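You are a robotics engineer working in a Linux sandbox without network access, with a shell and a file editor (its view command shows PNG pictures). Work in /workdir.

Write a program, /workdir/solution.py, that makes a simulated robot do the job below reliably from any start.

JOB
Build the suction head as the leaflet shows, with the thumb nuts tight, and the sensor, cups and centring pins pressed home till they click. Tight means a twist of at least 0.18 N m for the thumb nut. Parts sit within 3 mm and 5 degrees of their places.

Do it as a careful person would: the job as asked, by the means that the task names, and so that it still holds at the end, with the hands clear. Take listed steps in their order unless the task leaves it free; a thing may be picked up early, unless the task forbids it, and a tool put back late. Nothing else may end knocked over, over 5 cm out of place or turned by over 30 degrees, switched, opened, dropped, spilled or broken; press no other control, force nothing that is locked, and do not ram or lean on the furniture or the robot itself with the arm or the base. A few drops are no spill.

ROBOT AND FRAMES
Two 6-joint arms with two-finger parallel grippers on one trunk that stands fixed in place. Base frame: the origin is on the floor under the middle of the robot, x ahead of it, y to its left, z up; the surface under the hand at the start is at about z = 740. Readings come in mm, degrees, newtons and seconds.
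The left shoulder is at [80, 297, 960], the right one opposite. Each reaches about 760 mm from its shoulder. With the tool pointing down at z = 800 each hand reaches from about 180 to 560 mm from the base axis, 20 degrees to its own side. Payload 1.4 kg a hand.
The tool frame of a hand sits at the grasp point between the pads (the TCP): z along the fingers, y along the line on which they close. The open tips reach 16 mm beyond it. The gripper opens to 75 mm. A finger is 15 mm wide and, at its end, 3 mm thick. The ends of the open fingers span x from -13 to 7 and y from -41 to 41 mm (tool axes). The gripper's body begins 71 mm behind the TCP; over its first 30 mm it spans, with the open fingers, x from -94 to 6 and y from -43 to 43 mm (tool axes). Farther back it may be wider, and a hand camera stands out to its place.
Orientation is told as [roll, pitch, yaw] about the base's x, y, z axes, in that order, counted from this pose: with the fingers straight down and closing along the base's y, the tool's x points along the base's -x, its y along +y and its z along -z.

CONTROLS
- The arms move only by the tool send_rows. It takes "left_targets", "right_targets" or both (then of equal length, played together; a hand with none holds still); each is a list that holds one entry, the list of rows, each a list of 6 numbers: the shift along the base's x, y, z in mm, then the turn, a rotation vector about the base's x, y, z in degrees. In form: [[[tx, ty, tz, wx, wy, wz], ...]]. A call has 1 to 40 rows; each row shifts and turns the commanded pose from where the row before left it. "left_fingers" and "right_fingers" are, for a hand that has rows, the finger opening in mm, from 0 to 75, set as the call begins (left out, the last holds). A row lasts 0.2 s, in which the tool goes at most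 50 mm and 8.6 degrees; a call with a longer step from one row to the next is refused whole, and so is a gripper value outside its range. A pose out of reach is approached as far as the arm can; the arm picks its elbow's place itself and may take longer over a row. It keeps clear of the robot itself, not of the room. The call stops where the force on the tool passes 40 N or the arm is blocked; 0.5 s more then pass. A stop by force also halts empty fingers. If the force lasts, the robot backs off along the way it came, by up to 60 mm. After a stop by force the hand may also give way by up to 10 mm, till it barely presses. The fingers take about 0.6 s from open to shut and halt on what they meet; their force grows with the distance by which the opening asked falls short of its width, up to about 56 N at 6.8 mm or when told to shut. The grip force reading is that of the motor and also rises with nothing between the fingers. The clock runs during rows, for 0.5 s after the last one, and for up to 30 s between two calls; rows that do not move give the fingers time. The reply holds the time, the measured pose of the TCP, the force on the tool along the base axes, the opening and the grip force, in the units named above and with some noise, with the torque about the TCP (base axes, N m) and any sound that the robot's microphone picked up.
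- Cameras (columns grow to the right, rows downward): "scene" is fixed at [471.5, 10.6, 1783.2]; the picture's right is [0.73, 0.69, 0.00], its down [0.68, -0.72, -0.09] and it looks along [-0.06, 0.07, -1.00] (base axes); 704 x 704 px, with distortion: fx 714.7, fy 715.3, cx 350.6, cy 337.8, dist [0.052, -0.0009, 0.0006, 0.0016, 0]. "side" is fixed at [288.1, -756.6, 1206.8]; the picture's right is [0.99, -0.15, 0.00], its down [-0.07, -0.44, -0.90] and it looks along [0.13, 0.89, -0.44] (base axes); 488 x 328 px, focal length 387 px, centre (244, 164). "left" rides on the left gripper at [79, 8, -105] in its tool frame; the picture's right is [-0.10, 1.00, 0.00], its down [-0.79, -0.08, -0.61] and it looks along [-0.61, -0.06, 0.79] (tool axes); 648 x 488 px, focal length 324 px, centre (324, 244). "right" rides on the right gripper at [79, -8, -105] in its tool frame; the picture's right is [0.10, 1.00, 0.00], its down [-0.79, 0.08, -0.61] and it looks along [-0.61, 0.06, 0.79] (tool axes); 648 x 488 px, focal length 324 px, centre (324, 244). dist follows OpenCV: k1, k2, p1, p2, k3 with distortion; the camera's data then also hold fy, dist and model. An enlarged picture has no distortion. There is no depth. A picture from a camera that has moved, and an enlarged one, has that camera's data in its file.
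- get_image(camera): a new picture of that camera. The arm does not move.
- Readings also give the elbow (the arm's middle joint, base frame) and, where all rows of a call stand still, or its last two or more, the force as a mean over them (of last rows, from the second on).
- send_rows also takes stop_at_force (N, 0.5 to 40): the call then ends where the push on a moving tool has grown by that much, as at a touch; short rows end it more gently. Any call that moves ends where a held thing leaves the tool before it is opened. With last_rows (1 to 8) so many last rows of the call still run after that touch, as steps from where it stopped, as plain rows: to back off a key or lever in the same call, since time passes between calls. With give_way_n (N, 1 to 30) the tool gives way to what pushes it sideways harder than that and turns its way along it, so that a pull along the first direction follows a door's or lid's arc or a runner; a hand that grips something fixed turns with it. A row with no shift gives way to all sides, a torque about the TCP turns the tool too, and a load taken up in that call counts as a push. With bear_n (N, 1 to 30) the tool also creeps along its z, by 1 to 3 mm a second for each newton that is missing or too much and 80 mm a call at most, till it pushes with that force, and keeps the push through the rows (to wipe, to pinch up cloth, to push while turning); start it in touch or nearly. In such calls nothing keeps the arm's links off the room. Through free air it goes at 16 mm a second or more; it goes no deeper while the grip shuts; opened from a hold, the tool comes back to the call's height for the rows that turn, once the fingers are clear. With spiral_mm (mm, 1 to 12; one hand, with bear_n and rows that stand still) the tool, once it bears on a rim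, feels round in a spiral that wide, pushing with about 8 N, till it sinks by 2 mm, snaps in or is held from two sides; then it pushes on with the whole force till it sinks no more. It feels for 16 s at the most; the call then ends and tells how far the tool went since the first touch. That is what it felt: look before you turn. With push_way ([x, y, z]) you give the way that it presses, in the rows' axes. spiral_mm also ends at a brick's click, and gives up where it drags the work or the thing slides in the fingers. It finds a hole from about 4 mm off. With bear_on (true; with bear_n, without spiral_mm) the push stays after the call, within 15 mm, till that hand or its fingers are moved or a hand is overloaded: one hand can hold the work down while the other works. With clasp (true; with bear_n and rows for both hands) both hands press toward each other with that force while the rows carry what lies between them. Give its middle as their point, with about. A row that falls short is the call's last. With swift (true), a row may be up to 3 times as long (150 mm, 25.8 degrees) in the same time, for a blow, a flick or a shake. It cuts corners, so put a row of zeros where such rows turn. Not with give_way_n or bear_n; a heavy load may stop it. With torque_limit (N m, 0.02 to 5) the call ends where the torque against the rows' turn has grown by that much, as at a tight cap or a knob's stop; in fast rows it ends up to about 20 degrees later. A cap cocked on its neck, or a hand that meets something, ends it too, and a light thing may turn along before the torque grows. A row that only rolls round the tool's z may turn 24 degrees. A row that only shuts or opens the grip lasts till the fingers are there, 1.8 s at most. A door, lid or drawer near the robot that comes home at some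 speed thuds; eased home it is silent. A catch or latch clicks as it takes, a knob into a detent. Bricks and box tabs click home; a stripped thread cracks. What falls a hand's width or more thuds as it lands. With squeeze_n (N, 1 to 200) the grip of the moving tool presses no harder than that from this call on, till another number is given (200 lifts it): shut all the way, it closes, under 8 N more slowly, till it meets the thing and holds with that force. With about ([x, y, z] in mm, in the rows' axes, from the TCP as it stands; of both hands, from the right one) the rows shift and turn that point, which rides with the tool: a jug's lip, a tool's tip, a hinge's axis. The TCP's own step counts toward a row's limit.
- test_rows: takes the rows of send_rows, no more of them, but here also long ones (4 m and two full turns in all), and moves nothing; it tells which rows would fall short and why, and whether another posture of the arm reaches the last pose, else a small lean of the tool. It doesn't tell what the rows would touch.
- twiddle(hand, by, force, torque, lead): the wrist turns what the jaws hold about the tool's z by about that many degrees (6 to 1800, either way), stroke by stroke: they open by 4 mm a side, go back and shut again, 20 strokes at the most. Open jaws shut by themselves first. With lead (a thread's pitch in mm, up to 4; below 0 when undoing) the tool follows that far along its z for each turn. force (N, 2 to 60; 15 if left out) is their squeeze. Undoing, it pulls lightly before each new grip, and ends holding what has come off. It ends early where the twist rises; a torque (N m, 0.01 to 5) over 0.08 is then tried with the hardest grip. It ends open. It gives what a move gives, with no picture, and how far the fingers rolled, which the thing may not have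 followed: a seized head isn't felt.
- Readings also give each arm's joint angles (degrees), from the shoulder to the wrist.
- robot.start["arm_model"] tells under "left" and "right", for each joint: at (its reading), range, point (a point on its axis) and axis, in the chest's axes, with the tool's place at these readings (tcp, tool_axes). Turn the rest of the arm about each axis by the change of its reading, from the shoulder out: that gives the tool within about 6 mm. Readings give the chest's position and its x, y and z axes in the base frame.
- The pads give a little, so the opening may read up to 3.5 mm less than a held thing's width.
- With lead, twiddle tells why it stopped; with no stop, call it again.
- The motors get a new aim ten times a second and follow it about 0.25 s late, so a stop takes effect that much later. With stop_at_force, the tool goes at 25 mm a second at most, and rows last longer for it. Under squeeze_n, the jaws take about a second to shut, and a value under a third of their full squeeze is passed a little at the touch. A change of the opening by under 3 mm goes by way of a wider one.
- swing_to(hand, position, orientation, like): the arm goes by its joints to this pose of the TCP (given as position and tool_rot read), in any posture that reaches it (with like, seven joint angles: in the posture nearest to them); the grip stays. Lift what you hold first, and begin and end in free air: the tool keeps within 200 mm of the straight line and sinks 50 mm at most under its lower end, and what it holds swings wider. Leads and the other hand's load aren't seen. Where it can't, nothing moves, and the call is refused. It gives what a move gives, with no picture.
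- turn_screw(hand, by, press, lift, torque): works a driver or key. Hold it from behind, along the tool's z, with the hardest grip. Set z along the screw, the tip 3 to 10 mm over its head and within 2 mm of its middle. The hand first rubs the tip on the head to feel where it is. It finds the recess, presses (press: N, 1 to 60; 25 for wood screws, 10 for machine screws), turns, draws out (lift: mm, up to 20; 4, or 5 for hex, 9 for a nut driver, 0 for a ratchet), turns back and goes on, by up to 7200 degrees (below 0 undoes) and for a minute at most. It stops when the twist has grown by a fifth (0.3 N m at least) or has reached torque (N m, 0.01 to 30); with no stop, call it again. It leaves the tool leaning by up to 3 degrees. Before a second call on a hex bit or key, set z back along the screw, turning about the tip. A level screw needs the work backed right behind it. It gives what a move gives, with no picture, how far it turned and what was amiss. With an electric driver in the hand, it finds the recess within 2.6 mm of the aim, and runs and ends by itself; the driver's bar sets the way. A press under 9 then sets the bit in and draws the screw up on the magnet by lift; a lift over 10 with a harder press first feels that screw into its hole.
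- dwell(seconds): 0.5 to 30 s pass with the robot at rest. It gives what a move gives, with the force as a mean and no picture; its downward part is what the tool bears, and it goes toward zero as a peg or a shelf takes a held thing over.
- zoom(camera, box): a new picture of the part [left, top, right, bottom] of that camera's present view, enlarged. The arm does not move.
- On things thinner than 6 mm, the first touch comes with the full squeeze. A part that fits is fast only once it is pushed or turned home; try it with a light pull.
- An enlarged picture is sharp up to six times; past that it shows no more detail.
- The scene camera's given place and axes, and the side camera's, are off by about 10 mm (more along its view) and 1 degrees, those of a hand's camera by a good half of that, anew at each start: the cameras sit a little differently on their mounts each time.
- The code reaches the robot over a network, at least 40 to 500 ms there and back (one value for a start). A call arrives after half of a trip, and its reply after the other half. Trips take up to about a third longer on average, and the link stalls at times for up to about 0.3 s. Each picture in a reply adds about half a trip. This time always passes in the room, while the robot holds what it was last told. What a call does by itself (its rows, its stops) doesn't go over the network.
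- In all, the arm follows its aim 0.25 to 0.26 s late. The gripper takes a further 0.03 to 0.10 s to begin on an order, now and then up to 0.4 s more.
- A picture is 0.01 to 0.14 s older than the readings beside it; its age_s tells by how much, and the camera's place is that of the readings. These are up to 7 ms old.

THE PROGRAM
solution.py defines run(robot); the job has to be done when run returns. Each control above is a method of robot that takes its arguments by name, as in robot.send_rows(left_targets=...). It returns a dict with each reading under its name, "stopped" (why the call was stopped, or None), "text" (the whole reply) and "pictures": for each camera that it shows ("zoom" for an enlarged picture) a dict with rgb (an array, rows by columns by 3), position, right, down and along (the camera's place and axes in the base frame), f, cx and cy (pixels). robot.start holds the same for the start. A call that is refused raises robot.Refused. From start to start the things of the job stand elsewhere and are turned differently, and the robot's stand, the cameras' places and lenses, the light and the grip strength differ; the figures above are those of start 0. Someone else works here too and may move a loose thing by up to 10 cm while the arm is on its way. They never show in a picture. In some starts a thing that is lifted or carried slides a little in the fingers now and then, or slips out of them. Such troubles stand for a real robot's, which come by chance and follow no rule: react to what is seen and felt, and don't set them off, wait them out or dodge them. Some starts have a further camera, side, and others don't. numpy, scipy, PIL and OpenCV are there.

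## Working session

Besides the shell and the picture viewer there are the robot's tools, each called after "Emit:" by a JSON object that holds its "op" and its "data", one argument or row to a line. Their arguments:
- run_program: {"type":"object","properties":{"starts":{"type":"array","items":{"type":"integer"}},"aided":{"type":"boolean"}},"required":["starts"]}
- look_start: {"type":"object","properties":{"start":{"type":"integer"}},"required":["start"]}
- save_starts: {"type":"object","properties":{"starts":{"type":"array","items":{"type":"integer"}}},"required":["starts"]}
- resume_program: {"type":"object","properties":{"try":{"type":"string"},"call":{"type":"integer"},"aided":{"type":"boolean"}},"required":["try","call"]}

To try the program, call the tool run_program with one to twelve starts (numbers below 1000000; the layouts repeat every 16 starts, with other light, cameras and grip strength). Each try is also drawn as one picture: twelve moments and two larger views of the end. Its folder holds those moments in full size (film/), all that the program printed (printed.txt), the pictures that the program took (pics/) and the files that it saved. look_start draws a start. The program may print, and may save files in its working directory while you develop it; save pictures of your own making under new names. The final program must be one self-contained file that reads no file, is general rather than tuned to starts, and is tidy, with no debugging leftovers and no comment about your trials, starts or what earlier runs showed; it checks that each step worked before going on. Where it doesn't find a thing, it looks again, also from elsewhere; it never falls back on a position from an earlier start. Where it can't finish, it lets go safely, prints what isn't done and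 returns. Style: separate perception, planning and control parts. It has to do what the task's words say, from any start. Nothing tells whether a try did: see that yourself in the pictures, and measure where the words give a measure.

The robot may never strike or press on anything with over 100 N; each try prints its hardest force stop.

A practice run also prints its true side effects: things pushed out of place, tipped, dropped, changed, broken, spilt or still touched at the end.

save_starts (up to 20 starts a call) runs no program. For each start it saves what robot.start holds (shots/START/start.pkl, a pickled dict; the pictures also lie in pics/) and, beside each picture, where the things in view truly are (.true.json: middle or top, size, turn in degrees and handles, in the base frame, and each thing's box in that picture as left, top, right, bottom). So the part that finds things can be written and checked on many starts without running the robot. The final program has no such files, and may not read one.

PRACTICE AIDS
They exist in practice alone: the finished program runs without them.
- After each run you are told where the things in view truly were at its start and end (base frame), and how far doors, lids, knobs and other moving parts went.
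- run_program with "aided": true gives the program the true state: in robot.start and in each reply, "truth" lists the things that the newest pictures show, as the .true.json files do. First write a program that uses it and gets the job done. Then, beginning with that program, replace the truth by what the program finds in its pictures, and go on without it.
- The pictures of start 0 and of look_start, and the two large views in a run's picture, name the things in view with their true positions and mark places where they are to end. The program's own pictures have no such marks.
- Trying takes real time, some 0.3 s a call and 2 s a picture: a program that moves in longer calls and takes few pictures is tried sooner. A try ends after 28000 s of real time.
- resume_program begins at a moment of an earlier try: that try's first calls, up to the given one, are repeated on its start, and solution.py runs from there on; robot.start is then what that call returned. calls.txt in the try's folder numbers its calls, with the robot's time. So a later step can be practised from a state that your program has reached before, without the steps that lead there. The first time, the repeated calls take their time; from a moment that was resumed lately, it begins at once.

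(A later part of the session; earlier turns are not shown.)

View /workdir/runs/002_start0/pics/001_zoom.png

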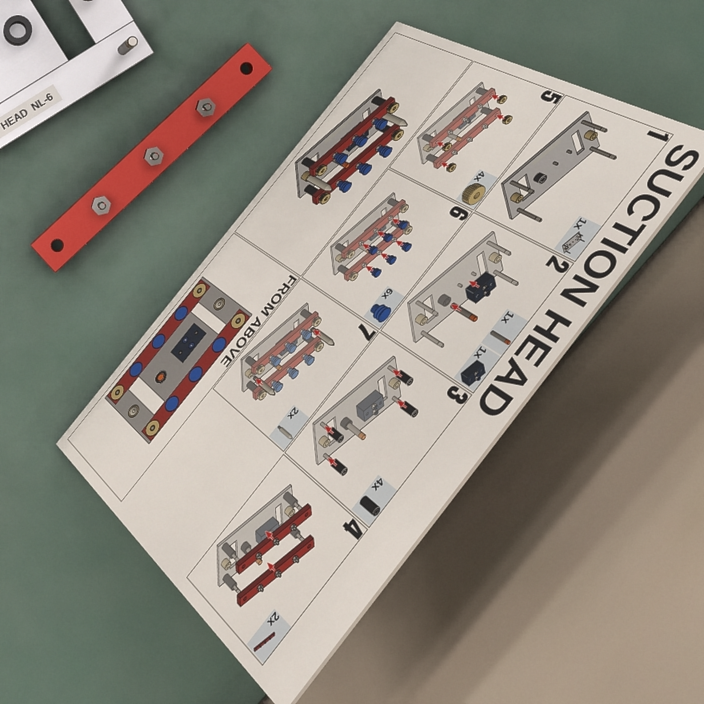

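View /workdir/runs/002_start0/pics/002_zoom.png

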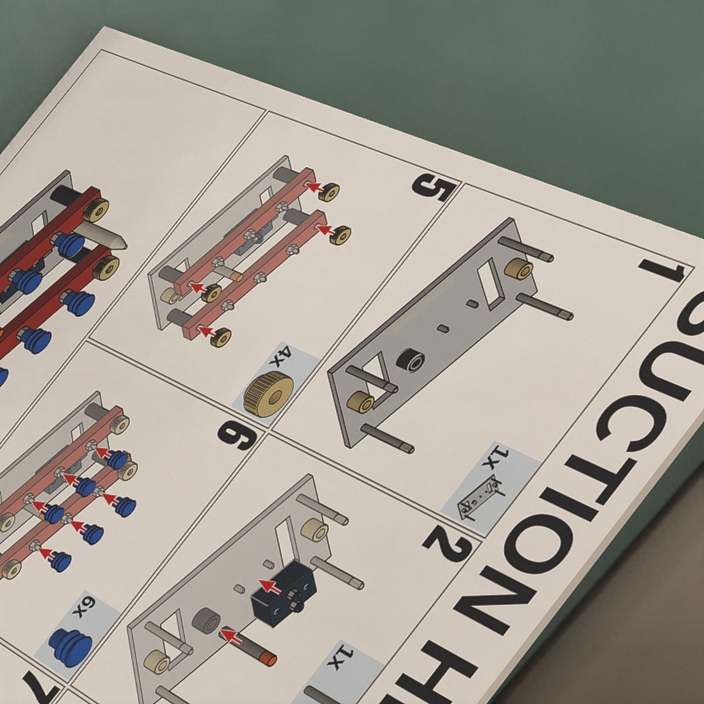

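View /workdir/runs/002_start0/pics/006_zoom.png

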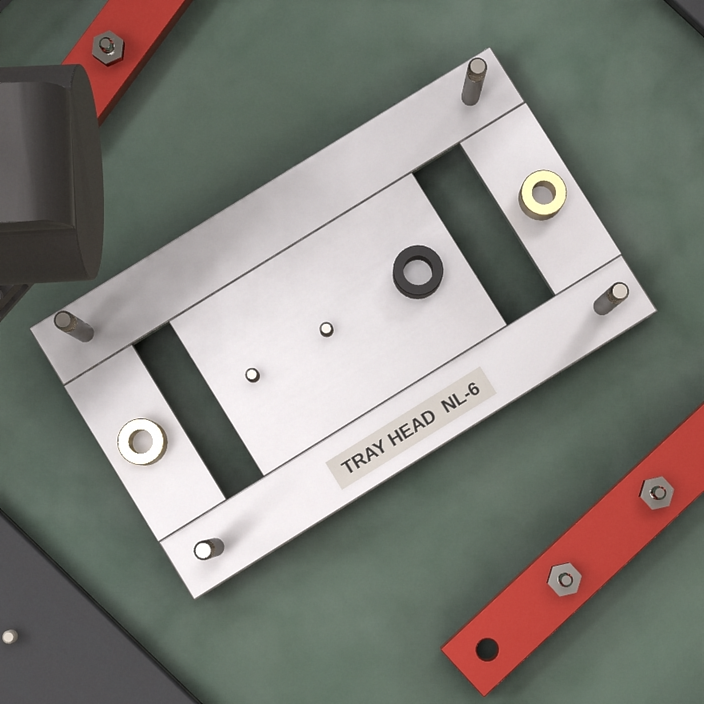

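View /workdir/runs/002_start0/pics/008_zoom.png

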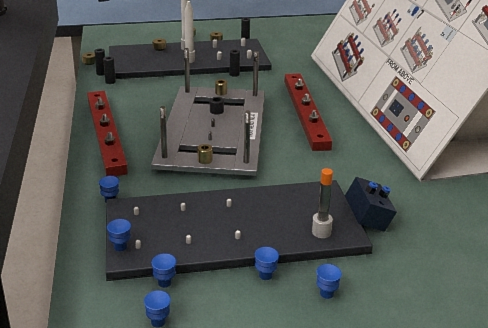

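View /workdir/runs/002_start0/film.png

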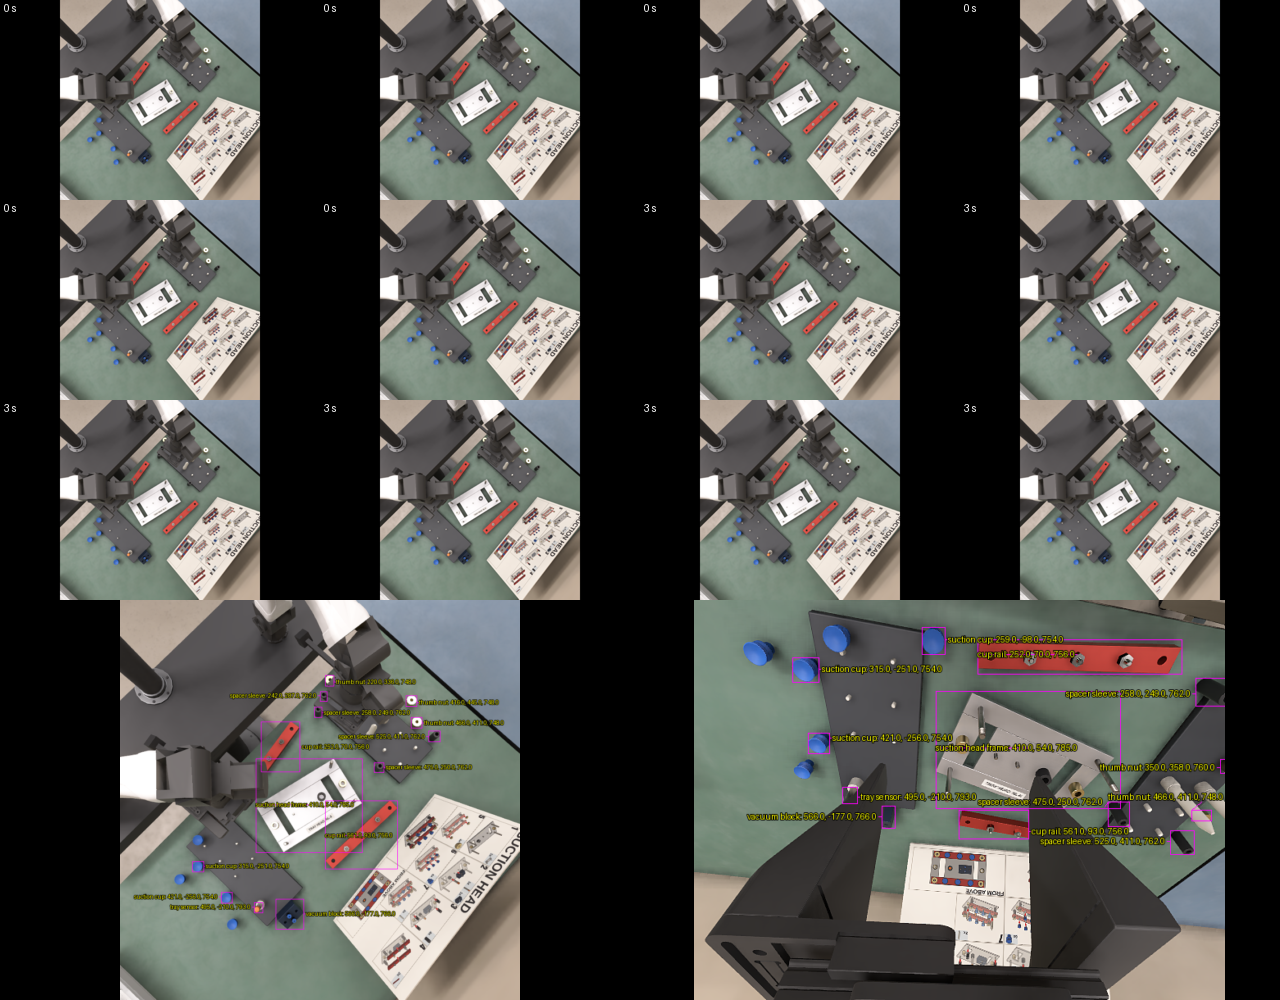

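```bash
cd /workdir && mkdir -p v && cat > /tmp/a.py <<'EOF'
import cv2, numpy as np, json, pickle
for i in [2,3,4,5]:
    im=cv2.imread(f'runs/002_start0/pics/00{i}_zoom.png')
    M=cv2.getRotationMatrix2D((352,352),125,1.0)
    M[:,2]+=150
    cv2.imwrite(f'v/leaf{i}.png',cv2.warpAffine(im,M,(1004,1004),flags=cv2.INTER_CUBIC))
ims=[cv2.imread(f'shots/{i}/pics/000_scene.png') for i in range(16)]
print([im.shape for im in ims])
for k in range(4):
    t=[cv2.resize(im,(704,704)) for im in ims[4*k:4*k+4]]
    cv2.imwrite(f'v/sc{k}.png',np.vstack([np.hstack(t[:2]),np.hstack(t[2:])]))
for i in range(16):
    s=pickle.load(open(f'shots/{i}/start.pkl','rb'))
    print(i, s['left_position'], s['right_position'], s['chest position'], list(s['pictures']))
    for c,p in s['pictures'].items():
        print('    ',c,p['rgb'].shape,np.round(p['position']),np.round(p['along'],2),np.round(p['right'],2),p['f'],p.get('dist'),p.get('model'))
EOF
python3 /tmp/a.py
```

```text
[(704, 704, 3), (704, 704, 3), (704, 704, 3), (704, 704, 3), (704, 704, 3), (704, 704, 3), (704, 704, 3), (704, 704, 3), (704, 704, 3), (704, 704, 3), (704, 704, 3), (704, 704, 3), (704, 704, 3), (704, 704, 3), (704, 704, 3), (704, 704, 3)]
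0 [298.0, 256.5, 962.4] [266.1, -63.1, 1012.6] [0.0, 0.0, 959.8] ['scene', 'right', 'left', 'side']
     scene (704, 704, 3) [ 472.   11. 1783.] [-0.06  0.07 -1.  ] [0.73 0.69 0.  ] 714.7 [ 0.052  -0.0009  0.0006  0.0016  0.    ] radial
     right (488, 648, 3) [ 186.  -71. 1116.] [ 0.61  0.06 -0.79] [-0.1   0.99 -0.  ] 323.8 None None
     left (488, 648, 3) [ 219.  265. 1067.] [ 0.61 -0.07 -0.79] [ 0.1   1.   -0.01] 323.8 None None
     side (328, 488, 3) [ 288. -757. 1207.] [ 0.13  0.89 -0.44] [ 0.99 -0.15  0.  ] 387.1 None None
1 [334.5, 213.5, 991.3] [318.3, -97.7, 963.9] [-0.0, -0.0, 959.8] ['scene', 'right', 'left', 'side']
     scene (704, 704, 3) [ 797.   45. 2084.] [-0.3   0.   -0.95] [0.01 1.   0.  ] 969.2 [ 0.052  -0.0009  0.0006  0.0016  0.    ] radial
     right (488, 648, 3) [ 240. -107. 1068.] [ 0.61  0.07 -0.79] [-0.1   0.99  0.01] 323.8 None None
     left (488, 648, 3) [ 255.  220. 1096.] [ 0.62 -0.05 -0.78] [0.1  1.   0.01] 323.8 None None
     side (328, 488, 3) [  84. 1206. 1119.] [ 0.28 -0.93 -0.23] [-0.96 -0.29  0.  ] 450.6 None None
2 [304.7, 133.2, 998.9] [306.5, -131.6, 999.3] [0.0, -0.1, 960.0] ['scene', 'right', 'left', 'side']
     scene (704, 704, 3) [ 700. -160. 2115.] [-0.27  0.11 -0.96] [0.38 0.93 0.  ] 949.5 [ 0.052  -0.0009  0.0006  0.0016  0.    ] radial
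     right (488, 648, 3) [ 227. -141. 1103.] [ 0.61  0.07 -0.79] [-0.1   0.99  0.01] 323.8 None None
     left (488, 648, 3) [ 226.  142. 1104.] [ 0.61 -0.07 -0.79] [ 0.1   0.99 -0.01] 323.8 None None
     side (328, 488, 3) [ 218.  798. 1257.] [ 0.2  -0.85 -0.48] [-0.97 -0.23  0.  ] 397.0 None None
3 [306.5, 135.1, 997.4] [293.5, -159.9, 999.5] [-0.2, 0.2, 959.9] ['scene', 'right', 'left', 'side']
     scene (704, 704, 3) [ 186. -207. 1773.] [ 0.29  0.19 -0.94] [ 0.55 -0.84  0.  ] 662.8 [ 0.052  -0.0009  0.0006  0.0016  0.    ] radial
     right (488, 648, 3) [ 214. -168. 1104.] [ 0.61  0.06 -0.79] [-0.1   0.99 -0.01] 323.8 None None
     left (488, 648, 3) [ 226.  142. 1102.] [ 0.61 -0.06 -0.79] [ 0.1   0.99 -0.  ] 323.8 None None
     side (328, 488, 3) [  78. -875. 1138.] [ 0.38  0.87 -0.3 ] [ 0.92 -0.4   0.  ] 450.6 None None
4 [340.0, 376.5, 964.7] [272.8, -11.9, 963.8] [-0.1, -0.0, 959.8] ['scene', 'right', 'left', 'side']
     scene (704, 704, 3) [ 632.  377. 1723.] [-0.26 -0.19 -0.95] [-0.6  0.8  0. ] 609.1 [ 0.052  -0.0009  0.0006  0.0016  0.    ] radial
     right (488, 648, 3) [ 190.  -21. 1065.] [ 0.61  0.06 -0.79] [-0.1   0.99 -0.  ] 323.8 None None
     left (488, 648, 3) [ 260.  386. 1070.] [ 0.6  -0.07 -0.79] [ 0.11  0.99 -0.01] 323.8 None None
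     side (328, 488, 3) [ -88. 1215. 1210.] [ 0.43 -0.85 -0.3 ] [-0.89 -0.46  0.  ] 450.6 None None
5 [222.1, 506.1, 960.7] [291.6, -411.6, 959.9] [0.1, -0.1, 959.9] ['scene', 'right', 'left', 'side']
     scene (704, 704, 3) [  56.  196. 2148.] [ 0.25 -0.13 -0.96] [-0.46 -0.89  0.  ] 844.3 [ 0.052  -0.0009  0.0006  0.0016  0.    ] radial
     right (488, 648, 3) [ 213. -418. 1065.] [ 0.6   0.05 -0.8 ] [-0.1   1.   -0.01] 323.8 None None
     left (488, 648, 3) [ 143.  513. 1066.] [ 0.61 -0.05 -0.79] [0.09 1.   0.01] 323.8 None None
     side (328, 488, 3) [ 108. -817. 1068.] [ 0.39  0.89 -0.22] [ 0.92 -0.4   0.  ] 450.6 None None
6 [263.7, 461.2, 1014.4] [310.1, -121.1, 963.2] [0.2, 0.2, 960.2] ['scene', 'right', 'left', 'side']
     scene (704, 704, 3) [ 270. -120. 1836.] [ 0.11  0.12 -0.99] [ 0.71 -0.7   0.  ] 583.0 [ 0.052  -0.0009  0.0006  0.0016  0.    ] radial
     right (488, 648, 3) [ 231. -131. 1067.] [ 0.61  0.07 -0.79] [-0.1   0.99  0.01] 323.8 None None
     left (488, 648, 3) [ 183.  467. 1119.] [ 0.61 -0.05 -0.79] [0.1  1.   0.02] 323.8 None None
     side (328, 488, 3) [ 469. -875. 1237.] [-0.01  0.89 -0.46] [1.   0.02 0.  ] 401.7 None None
7 [267.5, 454.6, 1003.0] [256.5, -467.9, 961.4] [0.0, -0.0, 959.8] ['scene', 'right', 'left', 'side']
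     scene (704, 704, 3) [  95.  240. 2130.] [ 0.29 -0.24 -0.93] [-0.65 -0.76  0.  ] 851.4 [ 0.052  -0.0009  0.0006  0.0016  0.    ] radial
     right (488, 648, 3) [ 178. -475. 1067.] [ 0.6   0.05 -0.8 ] [-0.1  1.  -0. ] 323.8 None None
     left (488, 648, 3) [ 189.  461. 1108.] [ 0.61 -0.05 -0.79] [0.1  1.   0.01] 323.8 None None
     side (328, 488, 3) [ 356.  912. 1060.] [ 0.1  -0.97 -0.22] [-0.99 -0.11  0.  ] 450.6 None None
8 [296.2, 156.1, 982.9] [268.4, -51.8, 997.2] [0.1, -0.0, 959.9] ['scene', 'right', 'left', 'side']
     scene (704, 704, 3) [ 555.   64. 1814.] [-0.2  -0.   -0.98] [-0.  1.  0.] 687.7 [ 0.052  -0.0009  0.0006  0.0016  0.    ] radial
     right (488, 648, 3) [ 188.  -60. 1101.] [ 0.62  0.06 -0.79] [-0.1   0.99 -0.  ] 323.8 None None
     left (488, 648, 3) [ 217.  165. 1087.] [ 0.62 -0.06 -0.78] [0.1  0.99 0.  ] 323.8 None None
     side (328, 488, 3) [  125. -1144.  1318.] [ 0.23  0.9  -0.36] [ 0.97 -0.25  0.  ] 450.6 None None
9 [316.4, 231.4, 961.6] [266.1, -57.4, 963.0] [0.0, 0.1, 960.1] ['scene', 'right', 'left', 'side']
     scene (704, 704, 3) [ 519.  201. 1795.] [-0.08 -0.07 -0.99] [-0.67  0.74  0.  ] 744.1 [ 0.052  -0.0009  0.0006  0.0016  0.    ] radial
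     right (488, 648, 3) [ 187.  -67. 1067.] [ 0.61  0.07 -0.79] [-0.1   0.99  0.01] 323.8 None None
     left (488, 648, 3) [ 238.  241. 1067.] [ 0.6  -0.07 -0.8 ] [ 0.1   1.   -0.01] 323.8 None None
     side (328, 488, 3) [ 131. -683. 1104.] [ 0.4   0.87 -0.29] [ 0.91 -0.42  0.  ] 437.8 None None
10 [296.2, 258.6, 983.1] [294.6, -410.8, 960.3] [0.1, -0.1, 960.0] ['scene', 'right', 'left', 'side']
     scene (704, 704, 3) [ 214. -107. 1824.] [ 0.19  0.11 -0.98] [ 0.48 -0.88  0.  ] 674.3 [ 0.052  -0.0009  0.0006  0.0016  0.    ] radial
     right (488, 648, 3) [ 215. -417. 1065.] [ 0.61  0.05 -0.79] [-0.09  1.   -0.01] 323.8 None None
     left (488, 648, 3) [ 216.  268. 1088.] [ 0.61 -0.07 -0.79] [ 0.1   1.   -0.01] 323.8 None None
     side (328, 488, 3) [  43.  853. 1130.] [ 0.38 -0.86 -0.33] [-0.92 -0.4   0.  ] 431.4 None None
11 [302.7, 137.1, 1008.5] [309.8, -126.6, 988.5] [0.0, 0.0, 960.0] ['scene', 'right', 'left', 'side']
     scene (704, 704, 3) [ 548.  -10. 1810.] [-0.14  0.05 -0.99] [0.33 0.94 0.  ] 664.2 [ 0.052  -0.0009  0.0006  0.0016  0.    ] radial
     right (488, 648, 3) [ 230. -134. 1092.] [ 0.62  0.06 -0.79] [-0.1   0.99 -0.  ] 323.8 None None
     left (488, 648, 3) [ 223.  146. 1113.] [ 0.61 -0.07 -0.79] [ 0.11  0.99 -0.01] 323.8 None None
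     side (328, 488, 3) [ 248.  849. 1150.] [ 0.29 -0.9  -0.34] [-0.95 -0.31  0.  ] 447.3 None None
12 [303.3, 251.2, 962.4] [266.7, -63.6, 962.7] [0.1, 0.1, 960.0] ['scene', 'right', 'left', 'side']
     scene (704, 704, 3) [ 212. -114. 1754.] [ 0.25  0.24 -0.94] [ 0.69 -0.72  0.  ] 701.7 [ 0.052  -0.0009  0.0006  0.0016  0.    ] radial
     right (488, 648, 3) [ 186.  -72. 1066.] [ 0.62  0.06 -0.78] [-0.1  1.  -0. ] 323.8 None None
     left (488, 648, 3) [ 223.  260. 1067.] [ 0.61 -0.07 -0.79] [ 0.1   0.99 -0.01] 323.8 None None
     side (328, 488, 3) [ 529.  857. 1260.] [-0.15 -0.84 -0.52] [-0.98  0.18  0.  ] 374.8 None None
13 [347.9, 314.6, 961.9] [299.3, -406.0, 959.6] [0.0, 0.0, 960.1] ['scene', 'right', 'left', 'side']
     scene (704, 704, 3) [ 224. -252. 1815.] [ 0.25  0.29 -0.92] [ 0.76 -0.65  0.  ] 824.8 [ 0.052  -0.0009  0.0006  0.0016  0.    ] radial
     right (488, 648, 3) [ 220. -412. 1064.] [ 0.61  0.05 -0.79] [-0.09  1.   -0.01] 323.8 None None
     left (488, 648, 3) [ 268.  323. 1067.] [ 0.61 -0.06 -0.79] [0.11 0.99 0.01] 323.8 None None
     side (328, 488, 3) [ 259.  918. 1180.] [ 0.15 -0.9  -0.4 ] [-0.99 -0.16  0.  ] 404.8 None None
14 [310.5, 245.1, 962.2] [302.0, -390.8, 957.7] [-0.1, 0.2, 960.2] ['scene', 'right', 'left', 'side']
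     scene (704, 704, 3) [ 164.  439. 2116.] [ 0.15 -0.23 -0.96] [-0.84 -0.54  0.  ] 825.8 [ 0.052  -0.0009  0.0006  0.0016  0.    ] radial
     right (488, 648, 3) [ 224. -398. 1063.] [ 0.6   0.05 -0.8 ] [-0.09  1.   -0.01] 323.8 None None
     left (488, 648, 3) [ 230.  252. 1067.] [ 0.61 -0.06 -0.79] [0.1  0.99 0.01] 323.8 None None
     side (328, 488, 3) [ 338.  919. 1240.] [ 0.09 -0.87 -0.48] [-0.99 -0.1   0.  ] 390.2 None None
15 [369.0, 272.0, 962.5] [291.5, -416.8, 961.4] [0.0, -0.1, 959.9] ['scene', 'right', 'left', 'side']
     scene (704, 704, 3) [ 322. -146. 2164.] [ 0.06  0.11 -0.99] [ 0.88 -0.48  0.  ] 969.2 [ 0.052  -0.0009  0.0006  0.0016  0.    ] radial
     right (488, 648, 3) [ 213. -423. 1066.] [ 0.61  0.05 -0.79] [-0.1   1.   -0.01] 323.8 None None
     left (488, 648, 3) [ 290.  279. 1067.] [ 0.61 -0.06 -0.79] [0.1  1.   0.01] 323.8 None None
     side (328, 488, 3) [ -51.  715. 1282.] [ 0.51 -0.68 -0.52] [-0.8  -0.59  0.  ] 394.8 None None
```

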